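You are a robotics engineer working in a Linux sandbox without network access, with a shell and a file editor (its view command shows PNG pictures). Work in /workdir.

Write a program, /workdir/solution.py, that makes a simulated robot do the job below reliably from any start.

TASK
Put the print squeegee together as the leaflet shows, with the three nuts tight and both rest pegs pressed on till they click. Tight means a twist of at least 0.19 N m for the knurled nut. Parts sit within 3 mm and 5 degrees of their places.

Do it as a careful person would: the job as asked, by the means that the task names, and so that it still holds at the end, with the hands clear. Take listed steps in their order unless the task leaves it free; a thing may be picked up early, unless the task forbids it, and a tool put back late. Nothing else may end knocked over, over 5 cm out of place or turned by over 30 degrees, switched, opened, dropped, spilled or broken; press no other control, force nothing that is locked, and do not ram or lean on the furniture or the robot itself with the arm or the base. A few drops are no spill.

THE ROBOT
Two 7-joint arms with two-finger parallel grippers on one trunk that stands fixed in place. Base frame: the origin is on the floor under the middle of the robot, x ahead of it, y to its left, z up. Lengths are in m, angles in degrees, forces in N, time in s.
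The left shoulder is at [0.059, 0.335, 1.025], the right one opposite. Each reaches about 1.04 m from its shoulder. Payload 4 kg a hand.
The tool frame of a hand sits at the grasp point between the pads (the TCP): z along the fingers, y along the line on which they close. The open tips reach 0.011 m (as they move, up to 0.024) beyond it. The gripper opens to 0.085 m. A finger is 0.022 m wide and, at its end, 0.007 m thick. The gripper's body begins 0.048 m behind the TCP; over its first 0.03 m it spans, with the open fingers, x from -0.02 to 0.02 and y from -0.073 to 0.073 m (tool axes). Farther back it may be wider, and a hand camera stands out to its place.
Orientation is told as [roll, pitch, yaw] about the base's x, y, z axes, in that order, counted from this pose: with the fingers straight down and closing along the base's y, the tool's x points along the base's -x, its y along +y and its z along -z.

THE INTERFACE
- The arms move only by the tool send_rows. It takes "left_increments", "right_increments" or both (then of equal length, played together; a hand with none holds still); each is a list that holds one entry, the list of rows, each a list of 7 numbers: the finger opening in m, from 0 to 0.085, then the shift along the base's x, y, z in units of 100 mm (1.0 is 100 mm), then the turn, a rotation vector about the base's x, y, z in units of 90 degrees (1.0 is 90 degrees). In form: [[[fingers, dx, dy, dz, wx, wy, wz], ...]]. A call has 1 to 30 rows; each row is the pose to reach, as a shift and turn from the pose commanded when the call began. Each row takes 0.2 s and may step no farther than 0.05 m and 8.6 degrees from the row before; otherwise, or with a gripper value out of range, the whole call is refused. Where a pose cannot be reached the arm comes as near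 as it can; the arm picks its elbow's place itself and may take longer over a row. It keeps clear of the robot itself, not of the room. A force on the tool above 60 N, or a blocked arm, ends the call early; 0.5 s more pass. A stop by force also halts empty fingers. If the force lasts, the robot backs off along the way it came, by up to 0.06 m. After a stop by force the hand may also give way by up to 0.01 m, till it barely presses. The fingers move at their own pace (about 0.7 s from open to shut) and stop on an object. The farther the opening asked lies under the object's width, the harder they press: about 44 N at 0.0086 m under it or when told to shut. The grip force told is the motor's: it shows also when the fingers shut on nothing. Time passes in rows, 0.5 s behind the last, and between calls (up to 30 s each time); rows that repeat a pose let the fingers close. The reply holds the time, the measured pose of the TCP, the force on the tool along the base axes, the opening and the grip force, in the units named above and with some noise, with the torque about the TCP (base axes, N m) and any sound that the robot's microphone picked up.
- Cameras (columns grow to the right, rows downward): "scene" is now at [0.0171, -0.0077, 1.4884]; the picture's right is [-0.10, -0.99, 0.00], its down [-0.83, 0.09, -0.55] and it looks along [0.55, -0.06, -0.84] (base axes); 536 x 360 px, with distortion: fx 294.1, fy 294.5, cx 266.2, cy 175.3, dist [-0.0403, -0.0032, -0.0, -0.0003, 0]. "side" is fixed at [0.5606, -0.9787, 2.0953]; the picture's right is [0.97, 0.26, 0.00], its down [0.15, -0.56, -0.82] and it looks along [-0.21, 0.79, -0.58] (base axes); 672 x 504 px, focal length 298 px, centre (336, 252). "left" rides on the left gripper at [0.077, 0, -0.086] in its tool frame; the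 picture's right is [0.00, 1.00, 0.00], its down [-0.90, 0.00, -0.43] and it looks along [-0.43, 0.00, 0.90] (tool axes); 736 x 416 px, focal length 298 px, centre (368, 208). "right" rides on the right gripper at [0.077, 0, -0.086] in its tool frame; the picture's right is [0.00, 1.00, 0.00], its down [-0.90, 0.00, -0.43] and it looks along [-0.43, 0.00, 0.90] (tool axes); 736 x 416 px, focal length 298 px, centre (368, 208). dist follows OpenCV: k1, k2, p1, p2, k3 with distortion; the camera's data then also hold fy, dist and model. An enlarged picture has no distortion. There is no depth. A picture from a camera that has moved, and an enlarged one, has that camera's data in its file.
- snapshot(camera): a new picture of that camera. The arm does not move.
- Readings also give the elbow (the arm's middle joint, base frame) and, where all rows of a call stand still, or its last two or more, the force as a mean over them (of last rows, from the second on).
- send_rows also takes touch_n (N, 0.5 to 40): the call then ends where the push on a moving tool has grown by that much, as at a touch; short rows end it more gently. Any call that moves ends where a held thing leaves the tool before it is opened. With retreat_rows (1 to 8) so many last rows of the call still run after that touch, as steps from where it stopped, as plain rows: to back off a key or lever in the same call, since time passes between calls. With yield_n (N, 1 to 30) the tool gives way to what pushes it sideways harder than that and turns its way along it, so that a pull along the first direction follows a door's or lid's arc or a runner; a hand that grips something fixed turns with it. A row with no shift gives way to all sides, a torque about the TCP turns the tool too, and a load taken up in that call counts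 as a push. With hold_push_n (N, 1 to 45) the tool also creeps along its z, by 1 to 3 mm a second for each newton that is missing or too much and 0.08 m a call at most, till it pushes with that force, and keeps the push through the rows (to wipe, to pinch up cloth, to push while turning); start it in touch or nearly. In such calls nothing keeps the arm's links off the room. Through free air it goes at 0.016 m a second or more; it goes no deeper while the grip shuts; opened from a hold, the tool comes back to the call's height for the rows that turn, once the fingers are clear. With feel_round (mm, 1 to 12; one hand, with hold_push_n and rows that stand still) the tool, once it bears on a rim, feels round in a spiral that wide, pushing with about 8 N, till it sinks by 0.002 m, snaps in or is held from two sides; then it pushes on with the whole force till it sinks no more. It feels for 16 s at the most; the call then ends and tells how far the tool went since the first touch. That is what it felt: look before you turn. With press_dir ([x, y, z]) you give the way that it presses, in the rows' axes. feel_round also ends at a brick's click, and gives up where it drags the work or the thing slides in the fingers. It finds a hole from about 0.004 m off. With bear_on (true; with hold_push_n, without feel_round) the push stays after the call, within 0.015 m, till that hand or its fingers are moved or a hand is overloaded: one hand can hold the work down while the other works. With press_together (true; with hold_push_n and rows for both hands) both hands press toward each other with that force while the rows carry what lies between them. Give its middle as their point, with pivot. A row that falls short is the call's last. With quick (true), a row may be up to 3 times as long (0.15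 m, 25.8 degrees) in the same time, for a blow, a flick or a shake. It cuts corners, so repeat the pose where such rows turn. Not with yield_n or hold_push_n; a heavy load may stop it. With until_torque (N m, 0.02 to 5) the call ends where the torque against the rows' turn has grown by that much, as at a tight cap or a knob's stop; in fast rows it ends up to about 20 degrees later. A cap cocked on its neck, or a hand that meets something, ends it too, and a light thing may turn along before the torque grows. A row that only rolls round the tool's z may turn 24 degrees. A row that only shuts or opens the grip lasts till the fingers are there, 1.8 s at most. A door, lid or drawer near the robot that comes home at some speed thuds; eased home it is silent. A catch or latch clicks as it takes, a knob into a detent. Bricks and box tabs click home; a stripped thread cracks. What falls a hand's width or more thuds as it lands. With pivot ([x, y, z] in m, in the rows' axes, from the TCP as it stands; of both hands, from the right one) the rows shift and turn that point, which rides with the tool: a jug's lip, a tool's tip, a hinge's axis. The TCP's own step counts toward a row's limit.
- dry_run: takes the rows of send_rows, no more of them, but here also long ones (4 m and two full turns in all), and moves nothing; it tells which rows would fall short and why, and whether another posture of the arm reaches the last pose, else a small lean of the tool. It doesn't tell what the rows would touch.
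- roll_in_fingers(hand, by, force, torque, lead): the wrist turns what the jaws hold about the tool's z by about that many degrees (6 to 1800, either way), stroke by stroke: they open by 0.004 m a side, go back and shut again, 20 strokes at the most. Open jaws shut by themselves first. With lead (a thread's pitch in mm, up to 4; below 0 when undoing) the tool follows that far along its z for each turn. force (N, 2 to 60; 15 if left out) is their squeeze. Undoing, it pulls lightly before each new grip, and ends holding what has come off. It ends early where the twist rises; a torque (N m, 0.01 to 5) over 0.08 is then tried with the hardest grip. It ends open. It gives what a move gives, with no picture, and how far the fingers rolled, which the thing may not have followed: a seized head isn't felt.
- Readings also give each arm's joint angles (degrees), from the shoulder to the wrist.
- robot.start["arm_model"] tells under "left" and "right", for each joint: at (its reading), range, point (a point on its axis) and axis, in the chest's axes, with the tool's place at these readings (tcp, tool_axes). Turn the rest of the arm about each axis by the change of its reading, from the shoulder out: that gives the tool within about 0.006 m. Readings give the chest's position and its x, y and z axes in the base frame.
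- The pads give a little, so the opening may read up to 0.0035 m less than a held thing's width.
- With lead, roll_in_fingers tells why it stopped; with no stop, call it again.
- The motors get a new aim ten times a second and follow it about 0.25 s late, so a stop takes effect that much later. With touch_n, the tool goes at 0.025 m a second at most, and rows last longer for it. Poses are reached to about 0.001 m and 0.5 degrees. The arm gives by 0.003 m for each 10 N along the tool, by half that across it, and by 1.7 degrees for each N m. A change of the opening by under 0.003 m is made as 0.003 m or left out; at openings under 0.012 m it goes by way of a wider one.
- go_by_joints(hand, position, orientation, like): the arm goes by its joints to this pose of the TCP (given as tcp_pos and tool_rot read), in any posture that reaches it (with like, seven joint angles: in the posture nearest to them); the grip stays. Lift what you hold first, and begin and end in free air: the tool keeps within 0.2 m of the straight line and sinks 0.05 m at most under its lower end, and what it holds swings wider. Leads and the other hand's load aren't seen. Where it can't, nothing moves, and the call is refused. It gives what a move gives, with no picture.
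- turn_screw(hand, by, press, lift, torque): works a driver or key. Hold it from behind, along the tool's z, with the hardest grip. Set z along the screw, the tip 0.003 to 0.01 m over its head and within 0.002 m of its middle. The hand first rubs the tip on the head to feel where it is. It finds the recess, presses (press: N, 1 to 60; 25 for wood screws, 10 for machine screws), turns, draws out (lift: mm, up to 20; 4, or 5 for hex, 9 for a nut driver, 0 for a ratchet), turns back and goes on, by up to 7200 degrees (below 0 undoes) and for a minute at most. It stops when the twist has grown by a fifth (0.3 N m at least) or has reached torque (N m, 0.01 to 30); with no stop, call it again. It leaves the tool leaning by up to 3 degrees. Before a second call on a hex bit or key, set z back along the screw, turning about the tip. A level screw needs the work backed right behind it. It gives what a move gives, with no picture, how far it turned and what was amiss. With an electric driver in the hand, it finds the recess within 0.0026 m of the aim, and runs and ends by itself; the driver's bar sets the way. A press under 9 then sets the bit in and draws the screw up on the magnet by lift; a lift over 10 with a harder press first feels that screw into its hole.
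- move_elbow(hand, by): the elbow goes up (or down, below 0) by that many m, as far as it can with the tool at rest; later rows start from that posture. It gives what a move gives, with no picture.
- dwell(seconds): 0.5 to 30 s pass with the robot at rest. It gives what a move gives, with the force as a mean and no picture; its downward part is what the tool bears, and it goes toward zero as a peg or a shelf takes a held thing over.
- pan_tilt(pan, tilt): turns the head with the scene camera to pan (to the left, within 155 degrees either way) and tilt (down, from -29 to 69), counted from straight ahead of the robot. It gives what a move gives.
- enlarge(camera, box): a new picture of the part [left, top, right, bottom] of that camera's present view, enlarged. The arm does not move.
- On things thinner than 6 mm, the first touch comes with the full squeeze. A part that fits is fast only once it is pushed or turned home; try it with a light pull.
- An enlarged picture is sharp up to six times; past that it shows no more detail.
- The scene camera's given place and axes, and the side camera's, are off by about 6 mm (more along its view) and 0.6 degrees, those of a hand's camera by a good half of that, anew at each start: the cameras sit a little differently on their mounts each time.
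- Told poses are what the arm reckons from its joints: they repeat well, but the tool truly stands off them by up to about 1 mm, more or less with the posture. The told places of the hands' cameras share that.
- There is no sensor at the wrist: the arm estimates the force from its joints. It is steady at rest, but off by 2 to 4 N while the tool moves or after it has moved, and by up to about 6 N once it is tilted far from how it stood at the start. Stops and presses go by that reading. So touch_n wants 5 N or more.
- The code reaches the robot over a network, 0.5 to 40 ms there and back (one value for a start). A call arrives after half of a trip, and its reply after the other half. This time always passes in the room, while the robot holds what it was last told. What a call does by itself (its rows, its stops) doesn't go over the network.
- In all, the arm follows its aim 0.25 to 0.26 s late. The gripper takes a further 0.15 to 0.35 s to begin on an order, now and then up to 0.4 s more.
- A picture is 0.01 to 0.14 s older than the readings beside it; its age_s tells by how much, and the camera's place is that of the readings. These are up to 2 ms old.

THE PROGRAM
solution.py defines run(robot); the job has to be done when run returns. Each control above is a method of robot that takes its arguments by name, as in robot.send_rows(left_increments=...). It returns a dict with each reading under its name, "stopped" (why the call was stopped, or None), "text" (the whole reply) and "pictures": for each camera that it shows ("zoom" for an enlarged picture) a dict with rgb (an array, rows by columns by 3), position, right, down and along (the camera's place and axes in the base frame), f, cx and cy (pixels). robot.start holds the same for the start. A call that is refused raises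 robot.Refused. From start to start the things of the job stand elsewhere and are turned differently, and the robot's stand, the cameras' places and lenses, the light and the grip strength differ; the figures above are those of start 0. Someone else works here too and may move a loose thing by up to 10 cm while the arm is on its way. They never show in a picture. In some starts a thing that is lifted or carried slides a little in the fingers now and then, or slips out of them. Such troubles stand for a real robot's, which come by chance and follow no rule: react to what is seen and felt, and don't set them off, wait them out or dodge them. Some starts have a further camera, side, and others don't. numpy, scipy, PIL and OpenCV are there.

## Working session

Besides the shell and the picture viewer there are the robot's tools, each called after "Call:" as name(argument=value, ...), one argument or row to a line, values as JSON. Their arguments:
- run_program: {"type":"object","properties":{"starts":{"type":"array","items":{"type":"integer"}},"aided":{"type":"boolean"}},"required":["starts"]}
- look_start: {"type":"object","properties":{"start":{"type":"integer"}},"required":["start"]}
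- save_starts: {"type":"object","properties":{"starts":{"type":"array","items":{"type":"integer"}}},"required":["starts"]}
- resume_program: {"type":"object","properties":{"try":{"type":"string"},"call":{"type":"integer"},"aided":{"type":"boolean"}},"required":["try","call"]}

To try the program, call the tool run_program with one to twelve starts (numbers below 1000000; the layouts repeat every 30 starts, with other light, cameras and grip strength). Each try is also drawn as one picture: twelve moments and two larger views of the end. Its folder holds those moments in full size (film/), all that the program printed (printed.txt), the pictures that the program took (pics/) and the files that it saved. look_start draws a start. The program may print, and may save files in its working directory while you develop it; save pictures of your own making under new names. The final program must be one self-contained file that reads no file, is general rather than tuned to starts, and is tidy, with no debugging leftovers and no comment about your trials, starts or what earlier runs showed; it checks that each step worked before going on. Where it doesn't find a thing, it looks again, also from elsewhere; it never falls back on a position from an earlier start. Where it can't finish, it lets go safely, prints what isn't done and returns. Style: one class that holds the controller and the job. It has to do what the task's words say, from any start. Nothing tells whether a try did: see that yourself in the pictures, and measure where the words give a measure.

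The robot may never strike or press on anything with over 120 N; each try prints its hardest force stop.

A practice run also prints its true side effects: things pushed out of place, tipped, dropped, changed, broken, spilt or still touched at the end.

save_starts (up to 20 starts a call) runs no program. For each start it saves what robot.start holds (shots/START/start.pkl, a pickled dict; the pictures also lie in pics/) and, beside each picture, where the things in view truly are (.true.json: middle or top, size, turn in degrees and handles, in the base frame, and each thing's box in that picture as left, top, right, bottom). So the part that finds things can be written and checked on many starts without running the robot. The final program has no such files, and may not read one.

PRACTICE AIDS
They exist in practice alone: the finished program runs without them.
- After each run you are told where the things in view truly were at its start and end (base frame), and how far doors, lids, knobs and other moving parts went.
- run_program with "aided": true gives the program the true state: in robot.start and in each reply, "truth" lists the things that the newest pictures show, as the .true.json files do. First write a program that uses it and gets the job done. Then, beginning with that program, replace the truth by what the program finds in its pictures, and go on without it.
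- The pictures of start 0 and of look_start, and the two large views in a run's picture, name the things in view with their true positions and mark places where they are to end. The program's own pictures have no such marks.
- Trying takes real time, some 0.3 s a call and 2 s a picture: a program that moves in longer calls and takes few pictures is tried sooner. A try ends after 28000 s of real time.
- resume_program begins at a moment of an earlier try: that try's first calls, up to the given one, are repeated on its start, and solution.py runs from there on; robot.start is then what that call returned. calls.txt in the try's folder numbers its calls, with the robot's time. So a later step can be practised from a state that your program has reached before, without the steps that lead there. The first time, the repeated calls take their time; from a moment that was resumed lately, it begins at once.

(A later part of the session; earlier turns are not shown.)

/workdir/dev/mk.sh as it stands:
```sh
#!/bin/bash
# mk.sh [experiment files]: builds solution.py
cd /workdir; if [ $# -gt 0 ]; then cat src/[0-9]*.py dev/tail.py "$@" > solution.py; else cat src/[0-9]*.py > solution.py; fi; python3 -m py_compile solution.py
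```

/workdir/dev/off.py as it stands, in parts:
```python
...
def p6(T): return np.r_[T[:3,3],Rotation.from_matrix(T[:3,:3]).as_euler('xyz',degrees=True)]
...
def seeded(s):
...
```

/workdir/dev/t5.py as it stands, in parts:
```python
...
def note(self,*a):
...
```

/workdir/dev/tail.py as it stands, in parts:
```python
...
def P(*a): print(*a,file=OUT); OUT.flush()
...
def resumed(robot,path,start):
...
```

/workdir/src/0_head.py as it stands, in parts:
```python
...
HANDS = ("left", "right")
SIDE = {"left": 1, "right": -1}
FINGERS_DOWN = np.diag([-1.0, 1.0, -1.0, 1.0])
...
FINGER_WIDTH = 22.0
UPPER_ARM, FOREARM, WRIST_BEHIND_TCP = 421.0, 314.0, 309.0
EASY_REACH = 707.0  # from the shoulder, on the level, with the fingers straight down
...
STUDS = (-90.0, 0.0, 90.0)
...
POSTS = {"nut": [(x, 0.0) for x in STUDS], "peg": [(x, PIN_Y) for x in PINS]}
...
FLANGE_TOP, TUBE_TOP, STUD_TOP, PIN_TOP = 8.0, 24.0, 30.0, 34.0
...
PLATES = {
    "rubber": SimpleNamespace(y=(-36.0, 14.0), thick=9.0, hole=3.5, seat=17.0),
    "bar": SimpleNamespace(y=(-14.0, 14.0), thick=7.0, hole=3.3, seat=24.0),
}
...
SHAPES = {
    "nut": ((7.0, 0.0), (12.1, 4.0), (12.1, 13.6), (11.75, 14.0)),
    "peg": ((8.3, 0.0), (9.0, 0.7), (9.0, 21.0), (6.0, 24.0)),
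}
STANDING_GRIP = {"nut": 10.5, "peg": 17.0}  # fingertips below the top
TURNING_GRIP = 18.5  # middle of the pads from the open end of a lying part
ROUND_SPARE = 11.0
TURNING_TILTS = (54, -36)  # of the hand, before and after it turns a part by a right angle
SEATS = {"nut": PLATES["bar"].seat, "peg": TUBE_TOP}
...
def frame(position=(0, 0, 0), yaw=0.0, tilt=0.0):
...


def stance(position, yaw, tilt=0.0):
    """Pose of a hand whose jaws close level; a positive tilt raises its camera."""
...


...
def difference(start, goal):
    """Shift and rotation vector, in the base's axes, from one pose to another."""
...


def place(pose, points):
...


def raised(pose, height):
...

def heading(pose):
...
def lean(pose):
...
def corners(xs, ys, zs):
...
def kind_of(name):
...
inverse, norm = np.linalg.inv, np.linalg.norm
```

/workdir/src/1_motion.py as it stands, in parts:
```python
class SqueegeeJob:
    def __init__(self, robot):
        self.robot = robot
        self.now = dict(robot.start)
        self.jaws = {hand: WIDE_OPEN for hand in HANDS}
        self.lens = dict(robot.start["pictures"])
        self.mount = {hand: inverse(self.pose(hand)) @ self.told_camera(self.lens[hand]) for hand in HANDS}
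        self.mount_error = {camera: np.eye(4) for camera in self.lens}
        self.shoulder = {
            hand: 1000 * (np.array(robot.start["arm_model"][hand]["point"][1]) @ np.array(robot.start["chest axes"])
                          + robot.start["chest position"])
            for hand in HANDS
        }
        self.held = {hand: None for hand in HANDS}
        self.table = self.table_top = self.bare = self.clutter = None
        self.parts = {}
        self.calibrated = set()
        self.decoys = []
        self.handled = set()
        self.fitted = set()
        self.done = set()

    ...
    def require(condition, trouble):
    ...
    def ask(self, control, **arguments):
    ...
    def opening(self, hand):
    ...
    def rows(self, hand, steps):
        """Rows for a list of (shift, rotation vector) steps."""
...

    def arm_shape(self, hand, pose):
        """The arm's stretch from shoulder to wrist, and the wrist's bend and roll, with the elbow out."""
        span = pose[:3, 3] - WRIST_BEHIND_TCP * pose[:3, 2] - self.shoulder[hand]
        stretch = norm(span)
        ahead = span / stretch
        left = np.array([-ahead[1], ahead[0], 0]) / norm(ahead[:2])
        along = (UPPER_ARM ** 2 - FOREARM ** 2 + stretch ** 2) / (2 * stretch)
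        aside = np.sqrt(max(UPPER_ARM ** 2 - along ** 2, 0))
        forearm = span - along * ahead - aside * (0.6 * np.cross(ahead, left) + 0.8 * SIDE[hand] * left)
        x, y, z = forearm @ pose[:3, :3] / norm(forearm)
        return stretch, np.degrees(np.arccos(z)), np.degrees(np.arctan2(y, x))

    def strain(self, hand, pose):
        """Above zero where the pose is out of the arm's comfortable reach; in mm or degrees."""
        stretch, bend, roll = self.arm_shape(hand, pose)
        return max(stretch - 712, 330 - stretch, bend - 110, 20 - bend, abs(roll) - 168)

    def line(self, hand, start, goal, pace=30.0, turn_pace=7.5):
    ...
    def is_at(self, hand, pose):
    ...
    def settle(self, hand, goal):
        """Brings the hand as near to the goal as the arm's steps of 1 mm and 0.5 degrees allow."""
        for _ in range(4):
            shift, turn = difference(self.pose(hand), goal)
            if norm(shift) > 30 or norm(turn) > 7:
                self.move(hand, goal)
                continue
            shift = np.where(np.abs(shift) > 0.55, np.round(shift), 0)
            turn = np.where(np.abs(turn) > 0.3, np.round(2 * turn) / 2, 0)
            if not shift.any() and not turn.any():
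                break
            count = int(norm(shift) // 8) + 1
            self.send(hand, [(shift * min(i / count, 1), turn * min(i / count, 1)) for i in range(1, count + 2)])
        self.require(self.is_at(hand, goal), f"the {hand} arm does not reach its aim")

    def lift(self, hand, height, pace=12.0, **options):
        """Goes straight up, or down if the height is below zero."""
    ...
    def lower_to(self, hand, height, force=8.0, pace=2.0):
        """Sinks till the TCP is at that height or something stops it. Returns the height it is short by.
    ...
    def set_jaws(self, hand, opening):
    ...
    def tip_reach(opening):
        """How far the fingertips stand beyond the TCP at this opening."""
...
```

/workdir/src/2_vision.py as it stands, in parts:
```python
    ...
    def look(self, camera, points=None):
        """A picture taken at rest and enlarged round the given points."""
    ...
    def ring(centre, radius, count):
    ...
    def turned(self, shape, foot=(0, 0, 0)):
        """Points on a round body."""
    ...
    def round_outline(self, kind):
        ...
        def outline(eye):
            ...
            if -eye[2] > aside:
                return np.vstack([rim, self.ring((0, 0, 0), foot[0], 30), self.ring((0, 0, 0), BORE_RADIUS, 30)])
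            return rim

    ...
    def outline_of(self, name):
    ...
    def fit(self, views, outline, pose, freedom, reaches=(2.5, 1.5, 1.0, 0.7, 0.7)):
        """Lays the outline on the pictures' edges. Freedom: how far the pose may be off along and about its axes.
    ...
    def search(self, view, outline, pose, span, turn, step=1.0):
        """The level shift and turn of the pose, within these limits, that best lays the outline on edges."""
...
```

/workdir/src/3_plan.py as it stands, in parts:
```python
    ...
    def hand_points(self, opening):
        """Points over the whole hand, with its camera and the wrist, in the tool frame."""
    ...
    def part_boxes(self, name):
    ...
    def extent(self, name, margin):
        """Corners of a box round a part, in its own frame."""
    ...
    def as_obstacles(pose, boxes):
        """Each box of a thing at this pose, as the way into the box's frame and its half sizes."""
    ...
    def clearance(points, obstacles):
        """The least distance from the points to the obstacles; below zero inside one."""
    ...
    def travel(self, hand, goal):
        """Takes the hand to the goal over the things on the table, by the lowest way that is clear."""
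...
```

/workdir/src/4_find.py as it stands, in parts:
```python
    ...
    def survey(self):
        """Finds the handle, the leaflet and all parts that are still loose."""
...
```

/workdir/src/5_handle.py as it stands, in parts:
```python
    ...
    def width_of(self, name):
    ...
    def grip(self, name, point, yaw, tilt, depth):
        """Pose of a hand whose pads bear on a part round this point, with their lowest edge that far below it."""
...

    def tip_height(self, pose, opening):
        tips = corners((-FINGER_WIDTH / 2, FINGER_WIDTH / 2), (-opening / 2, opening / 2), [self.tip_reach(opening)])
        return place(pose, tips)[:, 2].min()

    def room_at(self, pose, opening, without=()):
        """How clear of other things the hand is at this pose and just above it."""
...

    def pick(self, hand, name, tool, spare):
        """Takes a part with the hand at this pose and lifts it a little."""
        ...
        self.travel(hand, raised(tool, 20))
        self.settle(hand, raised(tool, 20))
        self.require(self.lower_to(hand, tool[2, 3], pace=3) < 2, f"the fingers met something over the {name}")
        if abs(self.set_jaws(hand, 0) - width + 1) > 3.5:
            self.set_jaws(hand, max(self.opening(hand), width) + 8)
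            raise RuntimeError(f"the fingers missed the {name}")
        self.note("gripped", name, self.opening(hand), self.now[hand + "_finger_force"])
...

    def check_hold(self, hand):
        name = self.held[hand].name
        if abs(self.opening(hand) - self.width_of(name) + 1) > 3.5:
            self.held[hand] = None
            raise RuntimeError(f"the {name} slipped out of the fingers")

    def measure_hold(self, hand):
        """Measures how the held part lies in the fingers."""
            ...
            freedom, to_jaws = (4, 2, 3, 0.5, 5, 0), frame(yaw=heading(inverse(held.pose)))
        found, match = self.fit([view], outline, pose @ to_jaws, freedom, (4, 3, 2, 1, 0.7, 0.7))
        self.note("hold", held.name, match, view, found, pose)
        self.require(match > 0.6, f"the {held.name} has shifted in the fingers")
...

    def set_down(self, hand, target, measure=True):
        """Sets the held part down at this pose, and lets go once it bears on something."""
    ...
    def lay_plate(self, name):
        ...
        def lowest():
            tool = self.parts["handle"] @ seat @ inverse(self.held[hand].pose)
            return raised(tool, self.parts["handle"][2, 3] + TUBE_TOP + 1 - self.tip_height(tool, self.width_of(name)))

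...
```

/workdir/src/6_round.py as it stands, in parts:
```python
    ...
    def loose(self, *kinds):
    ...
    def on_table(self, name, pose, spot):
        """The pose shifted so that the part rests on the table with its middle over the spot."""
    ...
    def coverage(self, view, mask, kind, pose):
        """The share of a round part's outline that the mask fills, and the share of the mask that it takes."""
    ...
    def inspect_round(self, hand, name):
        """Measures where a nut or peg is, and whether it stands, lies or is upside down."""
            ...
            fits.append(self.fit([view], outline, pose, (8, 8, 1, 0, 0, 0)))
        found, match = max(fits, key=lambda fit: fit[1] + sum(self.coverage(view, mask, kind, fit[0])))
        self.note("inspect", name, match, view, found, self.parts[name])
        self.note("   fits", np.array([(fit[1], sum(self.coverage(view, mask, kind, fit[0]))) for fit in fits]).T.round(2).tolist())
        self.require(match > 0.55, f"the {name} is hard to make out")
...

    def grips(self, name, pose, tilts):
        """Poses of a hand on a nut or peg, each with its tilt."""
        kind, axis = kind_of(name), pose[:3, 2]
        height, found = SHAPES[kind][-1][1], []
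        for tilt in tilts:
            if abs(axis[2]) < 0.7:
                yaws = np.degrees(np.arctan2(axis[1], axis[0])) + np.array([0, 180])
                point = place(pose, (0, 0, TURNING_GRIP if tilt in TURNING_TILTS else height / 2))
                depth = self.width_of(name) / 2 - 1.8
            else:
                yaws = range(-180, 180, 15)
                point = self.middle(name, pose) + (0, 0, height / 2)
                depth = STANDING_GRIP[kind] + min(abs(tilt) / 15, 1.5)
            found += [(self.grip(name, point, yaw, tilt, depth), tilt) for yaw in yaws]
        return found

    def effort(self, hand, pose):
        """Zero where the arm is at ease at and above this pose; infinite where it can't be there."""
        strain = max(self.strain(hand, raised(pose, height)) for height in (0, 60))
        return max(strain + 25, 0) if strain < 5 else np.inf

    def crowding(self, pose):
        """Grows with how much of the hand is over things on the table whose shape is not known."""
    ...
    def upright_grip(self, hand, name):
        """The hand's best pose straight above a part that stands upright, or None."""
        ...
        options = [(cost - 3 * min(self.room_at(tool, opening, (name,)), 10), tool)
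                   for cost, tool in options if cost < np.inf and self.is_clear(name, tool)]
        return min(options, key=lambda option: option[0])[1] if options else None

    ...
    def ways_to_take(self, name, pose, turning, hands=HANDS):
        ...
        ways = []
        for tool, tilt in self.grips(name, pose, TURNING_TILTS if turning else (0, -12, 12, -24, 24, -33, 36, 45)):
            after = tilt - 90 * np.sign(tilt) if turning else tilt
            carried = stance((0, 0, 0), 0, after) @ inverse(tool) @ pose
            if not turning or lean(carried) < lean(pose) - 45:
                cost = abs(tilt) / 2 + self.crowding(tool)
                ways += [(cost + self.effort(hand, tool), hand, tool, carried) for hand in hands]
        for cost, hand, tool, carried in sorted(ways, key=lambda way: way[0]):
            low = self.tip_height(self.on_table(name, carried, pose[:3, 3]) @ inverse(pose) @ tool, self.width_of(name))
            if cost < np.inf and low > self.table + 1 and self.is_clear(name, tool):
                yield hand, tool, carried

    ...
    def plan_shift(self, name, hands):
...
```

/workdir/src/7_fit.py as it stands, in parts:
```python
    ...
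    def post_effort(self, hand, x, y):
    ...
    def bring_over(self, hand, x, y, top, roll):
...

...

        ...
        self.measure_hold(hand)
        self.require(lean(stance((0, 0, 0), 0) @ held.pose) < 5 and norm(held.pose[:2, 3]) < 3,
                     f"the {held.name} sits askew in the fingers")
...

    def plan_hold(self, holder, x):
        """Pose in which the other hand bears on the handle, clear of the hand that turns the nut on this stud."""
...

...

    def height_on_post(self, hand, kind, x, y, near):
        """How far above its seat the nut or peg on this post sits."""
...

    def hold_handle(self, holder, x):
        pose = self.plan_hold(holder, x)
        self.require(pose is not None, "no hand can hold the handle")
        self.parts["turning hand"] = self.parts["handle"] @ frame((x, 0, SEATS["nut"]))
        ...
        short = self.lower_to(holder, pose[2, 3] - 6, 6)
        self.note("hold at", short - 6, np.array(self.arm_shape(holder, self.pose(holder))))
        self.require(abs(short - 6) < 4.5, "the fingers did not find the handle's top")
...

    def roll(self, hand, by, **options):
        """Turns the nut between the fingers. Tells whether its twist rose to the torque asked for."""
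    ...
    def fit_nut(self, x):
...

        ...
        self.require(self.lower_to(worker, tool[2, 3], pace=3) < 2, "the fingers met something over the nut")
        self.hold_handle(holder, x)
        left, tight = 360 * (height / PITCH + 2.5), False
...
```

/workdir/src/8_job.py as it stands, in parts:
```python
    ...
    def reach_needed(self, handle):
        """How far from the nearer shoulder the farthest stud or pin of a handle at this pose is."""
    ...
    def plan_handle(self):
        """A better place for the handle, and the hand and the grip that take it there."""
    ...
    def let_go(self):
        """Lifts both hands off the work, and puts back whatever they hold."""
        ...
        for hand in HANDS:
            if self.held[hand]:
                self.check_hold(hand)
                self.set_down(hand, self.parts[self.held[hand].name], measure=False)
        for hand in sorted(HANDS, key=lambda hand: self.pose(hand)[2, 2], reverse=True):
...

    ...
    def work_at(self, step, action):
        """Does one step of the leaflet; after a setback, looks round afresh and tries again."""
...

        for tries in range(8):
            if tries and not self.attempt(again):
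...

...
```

```bash
cd /workdir; python3 - <<'E'
def sub(p,*pairs):
    s=open(p).read()
    for a,b in zip(pairs[::2],pairs[1::2]):
        assert s.count(a)==1,(p,s.count(a),a)
        s=s.replace(a,b)
    open(p,'w').write(s)
sub('src/0_head.py','"nut": ((7.0, 0.0),','"nut": ((7.7, 0.0),',
'TURNING_GRIP = 18.5  # middle of the pads from the open end of a lying part\n','TURNED_GAP = {"nut": 0.5, "peg": 3.0}  # under the fingertips, when a turned part meets the table\n')
sub('src/1_motion.py','''        self.decoys = []
''','''        self.decoys = []
        self.unreached = []
''','''    def arm_shape(self, hand, pose):
        """The arm's stretch from shoulder to wrist, and the wrist's bend and roll, with the elbow out."""
        span = pose[:3, 3] - WRIST_BEHIND_TCP * pose[:3, 2] - self.shoulder[hand]
        stretch = norm(span)
        ahead = span / stretch
''','''    def arm_joints(self, hand, pose):
        """Shoulder, elbow and wrist for a pose of the hand, with the elbow up and out."""
        shoulder, wrist = self.shoulder[hand], pose[:3, 3] - WRIST_BEHIND_TCP * pose[:3, 2]
        stretch = norm(wrist - shoulder)
        ahead = (wrist - shoulder) / stretch
''','''        forearm = span - along * ahead - aside * (0.6 * np.cross(ahead, left) + 0.8 * SIDE[hand] * left)
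        x, y, z = forearm @ pose[:3, :3] / norm(forearm)
        return stretch, np''','''        elbow = shoulder + along * ahead + aside * (0.6 * np.cross(ahead, left) + 0.8 * SIDE[hand] * left)
        return shoulder, elbow, wrist

    def arm_shape(self, hand, pose):
        """The arm's stretch from shoulder to wrist, and the wrist's bend and roll."""
        shoulder, elbow, wrist = self.arm_joints(hand, pose)
        x, y, z = (wrist - elbow) @ pose[:3, :3] / norm(wrist - elbow)
        return norm(wrist - shoulder), np''',
'''        return max(stretch - 712, 330 - stretch, bend - 110, 20 - bend, abs(roll) - 168)
''','''        gaps = [difference(pose, missed) for other, missed in self.unreached if other == hand]
        misses = sum(norm(shift) < 45 and norm(turn) < 20 for shift, turn in gaps)
        return max(stretch - 712, 330 - stretch, bend - 110, 20 - bend, abs(roll) - 168) + 15 * misses ** 2
''',
'''        self.require(self.is_at(hand, goal), f"the {hand} arm does not reach its aim")
''','''        if not self.is_at(hand, goal):
            self.note("SHORT", p6(goal @ FINGERS_DOWN), np.array(self.arm_shape(hand, goal)), self.now[hand + "_joint angles"], self.robot.dry_run(**self.rows(hand, [difference(self.pose(hand), goal)]))["text"])
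            self.unreached.append((hand, goal))
            raise RuntimeError(f"the {hand} arm does not reach its aim")
''')
sub('src/2_vision.py','self.ring((0, 0, 0), foot[0], 30)','self.ring((0, 0, 0), foot[0], 50)')
sub('src/5_handle.py','''    def tip_height(self, pose, opening):
        tips = corners((-FINGER_WIDTH / 2, FINGER_WIDTH / 2), (-opening / 2, opening / 2), [self.tip_reach(opening)])
        return place(pose, tips)[:, 2].min()
''','''    def tips(self, opening):
        return corners((-FINGER_WIDTH / 2, FINGER_WIDTH / 2), (-opening / 2, opening / 2), [self.tip_reach(opening)])
''','self.tip_height(tool, self.width_of(name)))','place(tool, self.tips(self.width_of(name)))[:, 2].min())',
'''        self.settle(hand, raised(tool, 20))
        self.require(self.lower_to(hand, tool[2, 3], pace=3) < 2, f"the fingers met''','''        self.settle(hand, raised(tool, 20))
        if kind_of(name) in SHAPES and lean(tool @ FINGERS_DOWN) < 1 and lean(self.parts[name]) < 1:
            tool = frame(self.look_again(hand, name)) @ tool
            self.settle(hand, raised(tool, 20))
        self.require(self.lower_to(hand, tool[2, 3], pace=3) < 2, f"the fingers met''',
'''    def pick(self''','''    def look_again(self, hand, name):
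        """Measures a standing nut or peg from right above it. Returns how far it is from where it was thought."""
        pose, outline = self.parts[name], self.outline_of(name)
        view = self.look(hand, place(pose, self.extent(name, 10)))
        found, match = self.fit([view], outline, self.search(view, outline, pose, 5, 0), (4, 4, 0, 0, 0, 0))
        self.note("inspect", name, match, view, found, pose)
        self.require(match > 0.55, f"the {name} is not where it was seen")
        self.parts[name] = found
        return found[:3, 3] - pose[:3, 3]

    def pick(self''',
'''    def check_hold(self, hand):
        name = self.held[hand].name
        if abs(self.opening(hand) - self.width_of(name) + 1) > 3.5:
            self.held[hand] = None
            raise RuntimeError(f"the {name} slipped out of the fingers")
''','''    def grips_still(self, hand):
        if self.held[hand] and abs(self.opening(hand) - self.width_of(self.held[hand].name) + 1) > 3.5:
            self.held[hand] = None
        return self.held[hand] is not None

    def check_hold(self, hand):
        name = self.held[hand].name
        self.require(self.grips_still(hand), f"the {name} slipped out of the fingers")
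''',
'''        found, match = self.fit([view], outline, pose @ to_jaws, freedom, (4, 3, 2, 1, 0.7, 0.7))
''','''        fits = []
        for x, z in itertools.product((0, 5, -5), (0, 5)):
            slid = self.pose(hand) @ frame((x, 0, z)) @ held.pose @ to_jaws
            fits.append(self.fit([view], outline, slid, freedom, (4, 3, 2, 1, 0.7, 0.7)))
            if fits[-1][1] > 0.9:
                break
        found, match = max(fits, key=lambda fit: fit[1])
''','self.note("hold", held.name, match, view, found, pose)','self.note("hold", held.name, match, view, found, pose @ to_jaws)')
sub('src/6_round.py','''        found, match = max(fits, key=lambda fit: fit[1] + sum(self.coverage(view, mask, kind, fit[0])))
''','''        found, match = max(fits, key=lambda fit: fit[1] + sum(self.coverage(view, mask, kind, fit[0]))
                           + 0.12 * (lean(fit[0]) > 135))
''')
s=open('src/6_round.py').read()
i=s.index('    def grips(self'); k=s.index('    def effort')
s=s[:i]+'''    def grips(self, name, pose, tilts):
        """Poses of a hand on a nut or peg, each with the hand's tilt when it sets the part down."""
        kind, axis, middle = kind_of(name), pose[:3, 2], self.middle(name, pose)
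        lying, body = abs(axis[2]) < 0.7, place(pose, self.turned(SHAPES[kind]))
        yaws = np.degrees(np.arctan2(axis[1], axis[0])) + np.array([0, 180]) if lying else range(-180, 180, 15)
        for tilt, yaw in itertools.product(tilts, yaws):
            if tilt in TURNING_TILTS:
                tool, after = stance(middle, yaw, tilt), tilt - 90 * np.sign(tilt)
                tips = place(tool, self.tips(self.width_of(name)))
                for up, gap in ((np.eye(3)[2], 1.8), (frame(yaw=yaw, tilt=tilt - after)[:3, 2], TURNED_GAP[kind])):
                    tool[:3, 3] += up * ((body @ up).min() - (tips @ up).min() + gap)
                yield tool, after
            elif lying:
                yield self.grip(name, middle, yaw, tilt, self.width_of(name) / 2 - 1.8), tilt
            else:
                top = np.r_[middle[:2], body[:, 2].max()]
                yield self.grip(name, top, yaw, tilt, STANDING_GRIP[kind] + min(abs(tilt) / 15, 1.5)), tilt

'''+s[k:]
open('src/6_round.py','w').write(s)
sub('src/6_round.py','''        for tool, tilt in self.grips(name, pose, TURNING_TILTS if turning else (0, -12, 12, -24, 24, -33, 36, 45)):
            after = tilt - 90 * np.sign(tilt) if turning else tilt
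            carried = stance((0, 0, 0), 0, after) @''','''        for tool, tilt in self.grips(name, pose, TURNING_TILTS if turning else (0, -12, 12, -24, 24, -33, 36, 45)):
            carried = stance((0, 0, 0), 0, tilt) @''','cost = abs(tilt) / 2 + self.crowding(tool)','cost = lean(tool @ FINGERS_DOWN) / 2 + self.crowding(tool)',
'''            low = self.tip_height(self.on_table(name, carried, pose[:3, 3]) @ inverse(pose) @ tool, self.width_of(name))
            if cost < np.inf and low > self.table + 1 and self.is_clear''','''            if cost < np.inf and self.is_clear''')
s=open('src/7_fit.py').read()
i=s.index('    def plan_hold'); k=s.index('    def height_on_post')
s=s[:i]+'''    def arm_gap(self, poses):
        """The least distance between the middles of the two arms, with the hands at these poses."""
        left, right = (np.vstack([np.linspace(start, end, 8) for start, end in itertools.pairwise(
            (*self.arm_joints(hand, poses[hand]), place(poses[hand], (0, 0, -200))))]) for hand in HANDS)
        return norm(left[:, None] - right, axis=2).min()

    def plan_hold(self, worker, holder, x):
        """Cost and pose of the hand that bears on the handle, clear of the arm that turns the nut on this stud."""
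        handle, body = self.parts["handle"], self.hand_points(0)
        swept = self.as_obstacles(handle @ frame((x, 0, SEATS["nut"])), self.part_boxes("turning hand"))
        turning, options = stance(place(handle, (x, 0, 55)), 0), []
        for spot, yaw, tilt in itertools.product((-112, -80, -10, 10, 80, 112), range(-180, 180, 15), (-38, -28, 28, 45)):
            pose = stance(place(handle, (spot, 36, TUBE_TOP)), yaw, tilt)
            pose = pose @ frame((np.sign(tilt) * FINGER_WIDTH / 2, 0, -self.tip_reach(0)))
            if abs(spot - x) > 90 and self.effort(holder, pose) < np.inf:
                gap = self.arm_gap({worker: turning, holder: pose})
                room = min(self.clearance(place(pose, body), swept), gap - 160, 55)
                options.append((self.effort(holder, pose) - room + abs(tilt) / 5, room, pose))
        for cost, room, pose in sorted(options, key=lambda option: option[0]):
            if room > 20 and self.room_at(raised(pose, 6), 0) > 4:
                return cost, pose
        return np.inf, None

    def plan_nut(self, x):
        """The hand that turns the nut on this stud, and the one that holds the handle meanwhile."""
        def cost(hands):
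            fetches = ("nut", x) in self.fitted or any(self.upright_grip(hands[0], name) is not None for name in self.loose("nut"))
            return self.post_effort(hands[0], x, 0) + self.plan_hold(*hands, x)[0] + 15 * (not fetches)

        least, hands = min((cost(hands), hands) for hands in (HANDS, HANDS[::-1]))
        self.require(least < np.inf, "the hands have no room at the stud")
        return hands

'''+s[k:]
open('src/7_fit.py','w').write(s)
sub('src/7_fit.py','''    def hold_handle(self, holder, x):
        pose = self.plan_hold(holder, x)
''','''    def hold_handle(self, worker, holder, x):
        _, pose = self.plan_hold(worker, holder, x)
''','self.hold_handle(holder, x)','self.hold_handle(worker, holder, x)','norm(held.pose[:2, 3]) < 3,','norm(held.pose[:2, 3]) < 4,',
'self.note("hold at", short - 6,','self.note("hold at", short - 6, self.arm_gap({h: self.pose(h) for h in HANDS}),')
sub('src/8_job.py','''            if self.held[hand]:
                self.check_hold(hand)
''','''            if self.grips_still(hand):
''','range(8):','range(12):')
E
cat > dev/t6.py <<'E'
exec(open('/workdir/dev/off.py').read())
import time
for s in range(20):
    j=seeded(s); j.bare=np.clip(j.bare+25,0,70); t=time.time()
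    if j.reach_needed(j.parts['handle'])>EASY_REACH: j.parts['handle']=j.plan_handle()[0]
    j.fitted|={'rubber','bar'}; del j.parts['rubber'],j.parts['bar']; o=[]
    for x in STUDS:
        try:
            w,h=j.plan_nut(x); c,p=j.plan_hold(w,h,x)
            o.append('%s c%3d g%3d sp%4d t%2d'%(w[0],c,j.arm_gap({w:stance(place(j.parts['handle'],(x,0,55)),0),h:p}),place(inverse(j.parts['handle']),p[:3,3])[0],lean(p@FINGERS_DOWN)))
        except RuntimeError: o.append('NONE')
        j.fitted.add(('nut',x))
    print(s,' | '.join(o),round(time.time()-t,1))
j=seeded(0)
for name,pose in (('peg 0',j.parts['peg 0']),('nut 0',j.on_table('nut',frame(tilt=180),np.array([500,0.,0]))),('nut 0',j.on_table('nut',frame(tilt=90),np.array([500,0.,0])))):
    j.parts[name]=pose; h,tool,target=j.plan_shift(name,HANDS); print(name,h,lean(pose),lean(target),place(inverse(pose)@tool,j.tips(j.width_of(name)))[::2].round(1).tolist())
E
python3 dev/t6.py
```

```text
0 l c-47 g279 sp 115 t37 | r c -5 g248 sp-118 t37 | r c-49 g273 sp-113 t27 2.4
1 l c-49 g268 sp 113 t27 | r c  8 g249 sp-118 t37 | r c-49 g287 sp-113 t27 2.7
2 l c-49 g265 sp 112 t27 | r c  7 g250 sp-118 t37 | r c-49 g298 sp-113 t28 2.6
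3 r c-49 g284 sp 112 t28 | NONE | l c-49 g294 sp-113 t27 2.6
4 l c-46 g216 sp 116 t45 | NONE | l c-49 g290 sp-113 t27 3.7
5 l c-49 g269 sp 113 t27 | r c -3 g249 sp-118 t37 | r c-49 g275 sp-113 t27 2.5
6 l c-49 g273 sp 113 t27 | r c -8 g248 sp-118 t37 | r c-49 g271 sp-113 t27 3.0
7 l c-49 g268 sp  81 t27 | r c  3 g249 sp-118 t37 | r c-49 g287 sp-113 t27 2.5
8 l c-46 g276 sp 114 t37 | r c -9 g249 sp-118 t37 | r c-49 g275 sp-113 t27 2.0
9 l c-47 g301 sp 116 t37 | r c  1 g248 sp-118 t37 | r c-49 g273 sp-113 t27 2.5
10 l c-47 g285 sp 115 t37 | r c-15 g247 sp-118 t37 | r c-49 g269 sp-113 t28 2.5
11 l c-49 g269 sp 113 t27 | r c  0 g249 sp-118 t37 | r c-49 g275 sp-113 t27 2.5
12 l c-47 g293 sp 115 t37 | r c -3 g245 sp-118 t37 | r c-49 g298 sp-113 t28 3.7
13 l c-49 g274 sp 113 t27 | r c -9 g247 sp-118 t37 | r c-49 g270 sp-113 t27 2.4
14 l c-49 g271 sp 113 t27 | NONE | r c-49 g273 sp-113 t27 3.0
15 l c-47 g302 sp 116 t37 | r c -4 g248 sp-118 t37 | r c-49 g272 sp-113 t27 2.5
16 l c-45 g293 sp 116 t45 | r c -4 g249 sp-118 t37 | r c-49 g297 sp-113 t28 2.9
17 l c-49 g269 sp 113 t27 | r c -4 g249 sp-118 t37 | r c-49 g275 sp-113 t27 2.3
18 l c-49 g274 sp 113 t27 | r c -7 g247 sp-118 t37 | r c-49 g270 sp-113 t27 2.4
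19 l c-49 g278 sp 113 t27 | r c -7 g246 sp-118 t37 | r c-49 g266 sp-113 t27 2.5
peg 0 left 89.99999999999999 8.537736462515939e-07 [[-5.7, 9.0, 3.0], [7.2, 9.0, 20.8]]
nut 0 left 180.0 90.00000000000001 [[16.8, 0.4, -0.7], [4.2, 12.9, 12.2]]
nut 0 left 89.99999999999999 89.99999999999999 [[10.3, -12.1, 18.0], [10.3, -12.1, -4.0]]
```

```bash
cd /workdir; cat > dev/sub.py <<'E'
def sub(p,*pairs):
    p='/workdir/src/'+p; s=open(p).read()
    for a,b in zip(pairs[::2],pairs[1::2]):
        assert s.count(a)==1,(p,s.count(a),a)
        s=s.replace(a,b)
    open(p,'w').write(s)
def between(p,a,b,new):
    p='/workdir/src/'+p; s=open(p).read(); i=s.index(a); k=s.index(b,i+1) if b else len(s)
    open(p,'w').write(s[:i]+new+s[k:])
E
python3 - <<'E'
exec(open('/workdir/dev/sub.py').read())
between('7_fit.py','        for spot, yaw, tilt in itertools.product((-112','        for cost, room, pose in sorted','''        spots = [spot for spot in (-112, -80, 10, 80, 112) if abs(spot - x) > 90]
        for spot, aside, tilt, spin in itertools.product(spots, (-60, -30, 0, 30, 60), (20, 30, 42), range(0, 360, 30)):
            pose = frame(yaw=heading(handle) + aside, tilt=tilt * np.sign(spot - x)) @ stance((0, 0, 0), spin)
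            tips = place(pose, corners((-FINGER_WIDTH / 2, FINGER_WIDTH / 2), (-7, 7), [self.tip_reach(0)]))
            pose[:3, 3] = place(handle, (spot, 36, TUBE_TOP)) - tips[tips[:, 2] < tips[:, 2].min() + 0.1].mean(0)
            if self.effort(holder, pose) < np.inf:
                gap = self.arm_gap({worker: turning, holder: pose})
                room = min(self.clearance(place(pose, body), swept), gap - 160, 55)
                options.append((self.effort(holder, pose) - room + tilt / 5 + (spin % 90 > 0) * 2, room, pose))
''')
E
sed -i '/^j=seeded(0)/,$d' dev/t6.py; python3 dev/t6.py
```

```text
0 l c-51 g239 sp 112 t19 | r c-14 g262 sp-119 t42 | r c-51 g275 sp-113 t20 3.2
1 l c-51 g239 sp 112 t20 | r c -1 g262 sp-119 t42 | r c-51 g259 sp-110 t19 3.2
2 l c-51 g239 sp 112 t20 | NONE | r c-51 g256 sp-112 t20 2.9
3 r c-51 g271 sp 109 t20 | NONE | l c-51 g256 sp-112 t20 3.1
4 l c-37 g222 sp  85 t41 | NONE | l c-51 g256 sp-112 t19 3.8
5 l c-51 g239 sp 112 t19 | NONE | r c-51 g256 sp-112 t19 2.7
6 l c-51 g239 sp 112 t19 | r c-15 g262 sp-119 t42 | r c-51 g275 sp-113 t20 3.7
7 l c-51 g239 sp 112 t20 | r c -7 g262 sp-119 t42 | r c-51 g259 sp-110 t19 3.2
8 l c-51 g239 sp 112 t19 | r c-21 g262 sp-119 t42 | r c-51 g256 sp-112 t19 2.7
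9 l c-51 g239 sp 112 t19 | r c -6 g262 sp-119 t42 | r c-51 g259 sp-110 t19 2.9
10 l c-51 g239 sp 112 t19 | r c-24 g262 sp-119 t41 | r c-51 g256 sp-112 t19 3.4
11 l c-51 g239 sp 112 t19 | r c 19 g260 sp-118 t42 | r c-51 g259 sp-110 t20 3.2
12 l c-49 g263 sp 115 t30 | r c -4 g262 sp-119 t42 | r c-51 g256 sp-112 t20 4.2
13 l c-51 g239 sp 112 t20 | r c-15 g262 sp-119 t42 | r c-51 g275 sp-113 t20 3.3
14 l c-51 g239 sp 112 t19 | NONE | r c-51 g259 sp-110 t19 3.7
15 l c-51 g239 sp 112 t19 | r c-11 g262 sp-119 t42 | r c-51 g275 sp-113 t20 3.4
16 l c-49 g263 sp 115 t30 | r c-16 g262 sp-119 t42 | r c-51 g275 sp-113 t20 4.0
17 l c-51 g239 sp 112 t19 | r c-16 g262 sp-119 t42 | r c-51 g256 sp-112 t19 3.1
18 l c-51 g239 sp 112 t20 | r c-13 g262 sp-119 t42 | r c-51 g275 sp-113 t20 3.4
19 l c-51 g239 sp 112 t19 | r c-11 g262 sp-119 t42 | r c-51 g275 sp-113 t19 3.2
```

```bash
cd /workdir; cat > dev/t7.py <<'E'
exec(open('/workdir/dev/off.py').read())
j=seeded(14); j.fitted|={'rubber','bar',('nut',-90.)}; del j.parts['rubber'],j.parts['bar']
handle,body=j.parts['handle'],j.hand_points(0); x=0
swept=j.as_obstacles(handle@frame((x,0,24)),j.part_boxes('turning hand'))
for holder,worker,spot in (('left','right',-112),('right','left',112)):
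  for tilt in (20,30,42):
    for spin in (0,90,180,270):
        pose = frame(yaw=heading(handle), tilt=tilt * np.sign(spot - x)) @ stance((0, 0, 0), spin)
        tips = place(pose, corners((-11,11), (-7, 7), [j.tip_reach(0)]))
        pose[:3, 3] = place(handle, (spot, 36, TUBE_TOP)) - tips[tips[:, 2] < tips[:, 2].min() + 0.1].mean(0)
        if holder=='left' or spin==90: print(holder,tilt,spin,np.array(j.arm_shape(holder,pose)).round(),[round(j.clearance(place(pose,body),[o])) for o in swept],round(j.arm_gap({worker:stance(place(handle,(0,0,55)),0),holder:pose})),round(j.room_at(raised(pose,6),0),1))
E
python3 dev/t7.py
```

```text
left 20 0 [ 409.   44. -132.] [61, 45, 27, -16, 55] 183 5.8
left 20 90 [405.  44. -42.] [60, 34, 4, -8, 62] 186 5.8
left 20 180 [409.  44.  48.] [61, 45, 27, -50, 26] 183 5.8
left 20 270 [405.  44. 138.] [60, 34, 4, -8, 63] 186 5.8
left 30 0 [ 358.   38. -113.] [63, 47, 42, 6, 78] 220 5.8
left 30 90 [355.  38. -22.] [69, 44, 20, -11, 91] 223 5.8
left 30 180 [358.  38.  67.] [63, 47, 39, -33, 34] 220 5.8
left 30 270 [355.  38. 158.] [69, 44, 20, -11, 91] 223 5.8
left 42 0 [307.  40. -86.] [65, 47, 51, 33, 100] 263 5.7
left 42 90 [304.  40.   4.] [71, 55, 38, 13, 100] 266 5.7
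left 42 180 [307.  40.  94.] [65, 47, 51, -1, 62] 263 5.7
left 42 270 [ 304.   40. -176.] [71, 55, 38, 13, 100] 266 5.7
right 20 90 [ 730.   97. -160.] [60, 34, 4, -8, 62] 186 5.8
right 30 90 [ 754.  107. -153.] [69, 44, 20, -11, 91] 215 5.8
right 42 90 [ 785.  112. -152.] [71, 55, 38, 13, 100] 251 5.7
```

```bash
cd /workdir; python3 - <<'E'
exec(open('/workdir/dev/sub.py').read())
sub('1_motion.py','330 - stretch','285 - stretch')
sub('7_fit.py','(20, 30, 42), range(0, 360, 30)','(24, 32, 40, 46), range(0, 360, 30)')
E
python3 dev/t6.py; dev/mk.sh dev/full.py
```

```text
0 l c-50 g248 sp 113 t23 | r c-22 g276 sp-121 t45 | r c-50 g273 sp-111 t23 3.7
1 l c-50 g248 sp 113 t23 | r c-12 g255 sp-119 t45 | r c-50 g273 sp-111 t23 4.2
2 l c-50 g248 sp 113 t23 | r c-20 g255 sp-119 t39 | r c-50 g286 sp-111 t23 4.1
3 r c-50 g286 sp 111 t23 | l c-15 g278 sp-120 t46 | l c-50 g268 sp-113 t23 4.5
4 l c-45 g215 sp 116 t45 | l c-15 g278 sp-120 t45 | l c-50 g268 sp-113 t23 5.1
5 l c-50 g248 sp 113 t23 | r c-29 g276 sp-121 t46 | r c-50 g268 sp-113 t23 3.8
6 l c-50 g248 sp 113 t23 | r c-24 g276 sp-121 t45 | r c-50 g273 sp-111 t23 4.5
7 l c-50 g273 sp 111 t24 | r c-15 g276 sp-121 t45 | r c-50 g273 sp-111 t23 4.0
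8 l c-50 g248 sp 113 t23 | r c-30 g276 sp-121 t46 | r c-50 g268 sp-113 t23 3.4
9 l c-50 g248 sp 113 t23 | r c-13 g276 sp-121 t45 | r c-50 g273 sp-111 t23 3.7
10 l c-50 g248 sp 113 t23 | r c-32 g276 sp-121 t45 | r c-50 g286 sp-111 t24 3.6
11 l c-50 g248 sp 113 t23 | r c-20 g276 sp-121 t46 | r c-50 g273 sp-111 t24 3.4
12 l c-50 g248 sp 113 t23 | r c-28 g276 sp-121 t45 | r c-50 g273 sp-111 t23 4.4
13 l c-50 g248 sp 113 t23 | r c-24 g276 sp-121 t46 | r c-50 g273 sp-111 t23 3.8
14 l c-50 g248 sp 113 t23 | r c-15 g276 sp-121 t45 | r c-50 g273 sp-111 t23 4.2
15 l c-50 g248 sp 113 t23 | r c-19 g276 sp-121 t45 | r c-50 g273 sp-111 t24 3.7
16 l c-48 g268 sp 115 t31 | r c-25 g276 sp-121 t45 | r c-50 g273 sp-111 t23 4.1
17 l c-50 g248 sp 113 t23 | r c-25 g276 sp-121 t46 | r c-50 g273 sp-111 t24 3.3
18 l c-50 g248 sp 113 t23 | r c-22 g276 sp-121 t46 | r c-50 g273 sp-111 t23 3.5
19 l c-50 g248 sp 113 t23 | r c-18 g276 sp-121 t45 | r c-50 g273 sp-111 t23 3.8
```

```bash
cd /workdir; cat >> dev/tail.py <<'E'
def carry_on(robot,path,n=9):
    job=resumed(robot,path,0); job.__dict__.setdefault('unreached',[]); job.let_go(); job.survey()
    for step in [s for s in [*PLATES, *((kind, x) for kind in POSTS for x, _ in POSTS[kind])] if s not in job.done][:n]:
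        job.note("STEP", step if step in PLATES else list(step))
        if not job.work_at(step, partial(job.fit_part, step)): break
    job.let_go(); print(job.done)
import warnings; warnings.filterwarnings('ignore',message='Gimbal')
E
cat > dev/e10.py <<'E'
def run(robot): carry_on(robot,'/workdir/runs/022_start3/step4.pkl',1)
E
dev/mk.sh dev/e10.py; awk '$2>920 && $2<930' runs/022_start3/calls.txt | tr '\n' ';'
cat > dev/log.sh <<'E'
#!/bin/bash
# log.sh run from to [width]
grep -v "guess\|fits\|touch\|leaflet 0\|^ *[0-9.]* *\[\| roll " /workdir/runs/$1/out.txt | awk -v a=$2 -v b=$3 '$1>=a && $1<=b' | sed 's/survey {.*/survey/; s/  */ /g; s/\.jpg//' | cut -c1-${4:-150}
E
chmod +x dev/log.sh
```

```text
381 920.3 s send_rows;382 921.6 s send_rows;383 924.9 s send_rows;384 925.9 s dwell;385 925.9 s enlarge;
```

Call:
resume_program(
  try="022_start3",
  call=383,
)

```text
start 3: the program ran to its end; ended at 1310 s after 132 calls; force stops 0; side effects: none; picture: runs/024_start3/film.png
truly, at the start (base frame, m): squeegee handle middle [0.553, 0.036, 0.757], turned 143.0 degrees; squeegee rubber middle [0.529, -0.105, 0.756], turned -47.0 degrees; clamp bar middle [0.655, 0.079, 0.755], turned -48.0 degrees; knurled nut middle [0.696, -0.169, 0.747], turned 144.0 degrees; knurled nut middle [0.639, -0.243, 0.747], turned -154.0 degrees; knurled nut middle [0.709, -0.116, 0.747], turned -102.0 degrees; rest peg middle [0.303, 0.019, 0.749], turned 115.0 degrees; rest peg middle [0.453, 0.209, 0.749], turned 158.0 degrees; batten rest middle [0.529, -0.105, 0.746], turned -47.0 degrees; leaflet middle [0.761, 0.209, 0.873], turned -38.0 degrees; batten rest middle [0.655, 0.079, 0.746], turned -48.0 degrees; motor plug middle [0.689,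 -0.352, 0.746], turned 45.0 degrees; motor plug middle [0.733, -0.308, 0.746], turned 45.0 degrees; motor plug middle [0.737, -0.356, 0.746], turned 45.0 degrees; motor plug middle [0.777, -0.265, 0.746], turned 45.0 degrees; motor plug middle [0.78, -0.312, 0.746], turned 45.0 degrees
truly, at the end (base frame, m): squeegee handle middle [0.555, 0.038, 0.757], turned 143.0 degrees; squeegee rubber middle [0.575, 0.064, 0.752], turned 142.0 degrees; clamp bar middle [0.567, 0.055, 0.76], turned -37.0 degrees; knurled nut middle [0.568, 0.055, 0.771], turned 149.0 degrees; knurled nut middle [0.496, 0.109, 0.771], turned 36.0 degrees; knurled nut middle [0.639, 0.001, 0.771], turned -71.0 degrees; rest peg middle [0.303, 0.019, 0.749], turned 115.0 degrees; rest peg middle [0.453, 0.209, 0.749], turned 158.0 degrees
Setback: the nut 1 sits askew in the fingers
{'rubber', 'bar', ('nut', 0.0), ('nut', -90.0), ('nut', 90.0)}
```

```bash
cd /workdir; dev/log.sh 024_start3 0 9999 | head -50
```

```text
 934.0 v00_inspect_handle match 0.95 change [ 0. 0. 0. 0. 0. -0.] at [564.66 54.01 739.59 0. 0.02 144. ]
 934.0 survey
 934.0 STEP ['nut', 90.0]
 939.6 v01_inspect_nut1 match 0.97 change [ 1.11 -1.14 13.48 -180. -0. -180. ] at [ 541.35 -203.76 753.25 -180. -0. -180. ]
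 948.5 v02_inspect_nut1 match 0.95 change [-0.32 1.79 -0.41 -0. 0. 0. ] at [ 541.67 -201.98 753.67 180. -0. 180. ]
 948.5 shift nut 1 left 180.0 90.0 [425.36 4.5 751.87]
 959.7 gripped nut 1 24.2 30.6
 970.3 v03_hold_nut1 match 0.97 change [-2.83 1.14 -1.57 -0.03 0.1 -0. ] at [425.79 5.87 769.37 89.41 -89.82 -49.58]
 975.4 set down -0.7
 981.8 v04_inspect_nut1 match 0.85 change [ -0.49 0.06 0.05 0.5 1.3 -74.87] at [ 425.05 5.37 751.49 -177.15 89.3 42.15]
 981.8 shift nut 1 left 90.7 0.7 [420.07 0.06 739.86]
 991.9 gripped nut 1 24.2 30.8
 998.2 v05_hold_nut1 match 0.99 change [ 2.24 0.88 2.1 0.04 1.67 -0.08] at [421.5 2.18 761.21 -0.23 1.17 39.98]
1006.0 set down 1.83
1012.7 v06_inspect_nut1 match 0.98 change [ -0.36 0.13 -1.86 -0.4 0.48 140.09] at [420.12 0.44 739.86 0. -0. 0. ]
1016.7 v07_inspect_nut1 match 0.91 change [ 0.27 0.82 0. 0. 0. -0. ] at [420.4 1.27 739.86 0. 0. 0. ]
1023.9 gripped nut 1 25.0 31.0
1030.4 v08_inspect_handle match 0.95 change [-0.71 -1.68 0.21 0. -0.02 -1.02] at [566.22 54.95 739.81 0. -0. 142.97]
1031.8 v09_inspect_handle match 1.00 change [-0.02 -0.02 -0. 0. -0. -0. ] at [566.25 54.95 739.81 0. -0. 142.97]
1034.4 v10_hold_nut1 match 0.97 change [-3.88 -1.48 0.8 0.02 -0.13 -0. ] at [ 497.41 113.09 780.36 -0.28 -0.23 -150. ]
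1034.4 SETBACK the nut 1 sits askew in the fingers ['fit_part', 'fit_nut', 'start_nut', 'bring_over']
1046.0 set down 0.11
1062.3 v11_inspect_handle match 0.96 change [-0. 0. 0. 0. 0. -0.] at [564.69 54.01 739.56 0. 0.02 144. ]
1062.3 survey
1069.1 v12_inspect_nut1 match 0.98 change [ 1.45 3.8 0.17 0. -0. 0. ] at [419.94 4.14 739.94 0. -0. 0. ]
1072.6 v13_inspect_nut1 match 0.92 change [ 0.28 -0.22 0. 0. 0. 0. ] at [420.22 3.92 739.94 0. -0. 0. ]
1076.1 gripped nut 1 25.0 31.2
1082.4 v14_inspect_handle match 0.95 change [-0.54 -1.51 0.21 0. -0.02 -1.06] at [566.01 54.91 739.77 0. -0.01 142.94]
1083.8 v15_inspect_handle match 1.00 change [-0.05 -0.06 -0. 0. -0. -0. ] at [566.09 54.93 739.77 0. -0.01 142.94]
1086.4 v16_hold_nut1 match 0.97 change [-3.11 -1.93 0.7 0.05 -0.13 -0. ] at [ 495.68 112.3 779.83 0.25 -0.23 -150. ]
1087.3 aim [-0.3 -0.39 0.23 0.15 -0.26 -0. ] hold [ 3.35 -1.47 27.96] [498.3 66.2 104.78] [30.3, 40.7, 5.1, 96.9, -5.3, 42.8, -52.5]
1091.4 on stud -0.12 [0.4, -0.6, 1.7]
1122.5 v17_inspect_handle match 0.94 change [ 0.87 -0.36 0.47 0. -0.02 -0.07] at [565.61 55.74 740.24 0. -0.03 142.87]
1123.9 v18_inspect_nut match 0.99 change [ 0.03 -0.06 4.74 0. 0. 0. ] at [493.88 110.12 769.02 0. -0.03 142.87]
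1137.7 hold at -2.08 268.76 [583.46 48.22 -52.65]
1304.4 v19_inspect_handle match 0.95 change [-0.36 -1.42 -0.27 -0. -0.01 -0.28] at [566.76 56.65 739.97 0. -0.04 142.59]
1305.7 v20_inspect_nut match 0.99 change [ 0.07 -0.12 0.36 0. 0. 0. ] at [495.3 111.45 764.39 0. -0.04 142.59]
```

```bash
cd /workdir; awk '$2>202 && $2<206' runs/022_start3/calls.txt | tr '\n' ';'; cat > dev/e10.py <<'E'
def run(robot):
    job=resumed(robot,'/workdir/runs/022_start3/step2.pkl',0); job.unreached=[]; job.jaws['right']=32
    P(p6(job.mount_error['left']),p6(job.mount_error['right']))
    job.parts['nut 3']=frame((420,0,740)); h='left'
    def T(tag):
        t=[np.array(t['centre'])*1000 for t in job.ask('snapshot',camera=h)['truth'] if t['name']=='knurled nut' and t['centre'][0]<0.6]
        P(tag,'true',t,'in tool',place(inverse(job.pose(h)),t) if t else '', 'tool',p6(job.pose(h)@FINGERS_DOWN), 'held', job.held[h].pose[:3,3] if job.held[h] else '')
    for h in ('left','right'):
        job.inspect_round(h,'nut 3'); tool=job.upright_grip(h,'nut 3'); job.jaws[h]=35; job.travel(h,raised(tool,20)); job.settle(h,raised(tool,20))
        tool=frame(job.look_again(h,'nut 3'))@tool; job.settle(h,raised(tool,20)); T('above')
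        job.lower_to(h,tool[2,3],pace=3); job.look_again(h,'nut 3'); T('down')
        job.set_jaws(h,0); job.look_again(h,'nut 3'); T('shut')
        job.held[h]=SimpleNamespace(name='nut 3',pose=inverse(job.pose(h))@job.parts['nut 3']); job.measure_hold(h); job.lift(h,25); job.measure_hold(h); T('lifted')
        job.travel(h,frame((80,60,30))@job.pose(h)@frame(yaw=-70)); job.measure_hold(h); T('moved')
        job.set_down(h,job.parts['nut 3'],False)
E
dev/mk.sh dev/e10.py
```

```text
140 202.1 s send_rows;141 203.4 s send_rows;142 204.7 s send_rows;
```

Call:
resume_program(
  try="022_start3",
  call=142,
  aided=true,
)

```text
start 3: the program ran to its end; ended at 279 s after 69 calls; force stops 0; side effects: none; picture: runs/025_start3/film.png
truly, at the start (base frame, m): squeegee handle middle [0.553, 0.036, 0.757], turned 143.0 degrees; squeegee rubber middle [0.529, -0.105, 0.756], turned -47.0 degrees; clamp bar middle [0.655, 0.079, 0.755], turned -48.0 degrees; knurled nut middle [0.696, -0.169, 0.747], turned 144.0 degrees; knurled nut middle [0.639, -0.243, 0.747], turned -154.0 degrees; knurled nut middle [0.709, -0.116, 0.747], turned -102.0 degrees; rest peg middle [0.303, 0.019, 0.749], turned 115.0 degrees; rest peg middle [0.453, 0.209, 0.749], turned 158.0 degrees; batten rest middle [0.529, -0.105, 0.746], turned -47.0 degrees; leaflet middle [0.761, 0.209, 0.873], turned -38.0 degrees; batten rest middle [0.655, 0.079, 0.746], turned -48.0 degrees; motor plug middle [0.689, -0.352, 0.746], turned 45.0 degrees; motor plug middle [0.733, -0.308, 0.746], turned 45.0 degrees; motor plug middle [0.737, -0.356, 0.746], turned 45.0 degrees; motor plug middle [0.777, -0.265, 0.746], turned 45.0 degrees; motor plug middle [0.78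, -0.312, 0.746], turned 45.0 degrees
truly, at the end (base frame, m): squeegee handle middle [0.553, 0.035, 0.757], turned 143.0 degrees; squeegee rubber middle [0.572, 0.061, 0.752], turned 143.0 degrees; clamp bar middle [0.565, 0.052, 0.76], turned -37.0 degrees; knurled nut middle [0.696, -0.169, 0.747], turned 144.0 degrees; knurled nut middle [0.639, -0.243, 0.747], turned -154.0 degrees; knurled nut middle [0.42, 0.0, 0.747], turned -38.0 degrees; rest peg middle [0.303, 0.019, 0.749], turned 115.0 degrees; rest peg middle [0.453, 0.209, 0.749], turned 158.0 degrees; batten rest middle [0.528, -0.105, 0.746], turned -47.0 degrees; batten rest middle [0.655, 0.079, 0.746], turned -48.0 degrees; leaflet middle [0.761, 0.209, 0.873], turned -38.0 degrees; motor plug middle [0.733, -0.308, 0.746], turned 45.0 degrees; motor plug middle [0.689, -0.352, 0.746], turned 45.0 degrees; motor plug middle [0.777, -0.265, 0.746], turned 45.0 degrees
```

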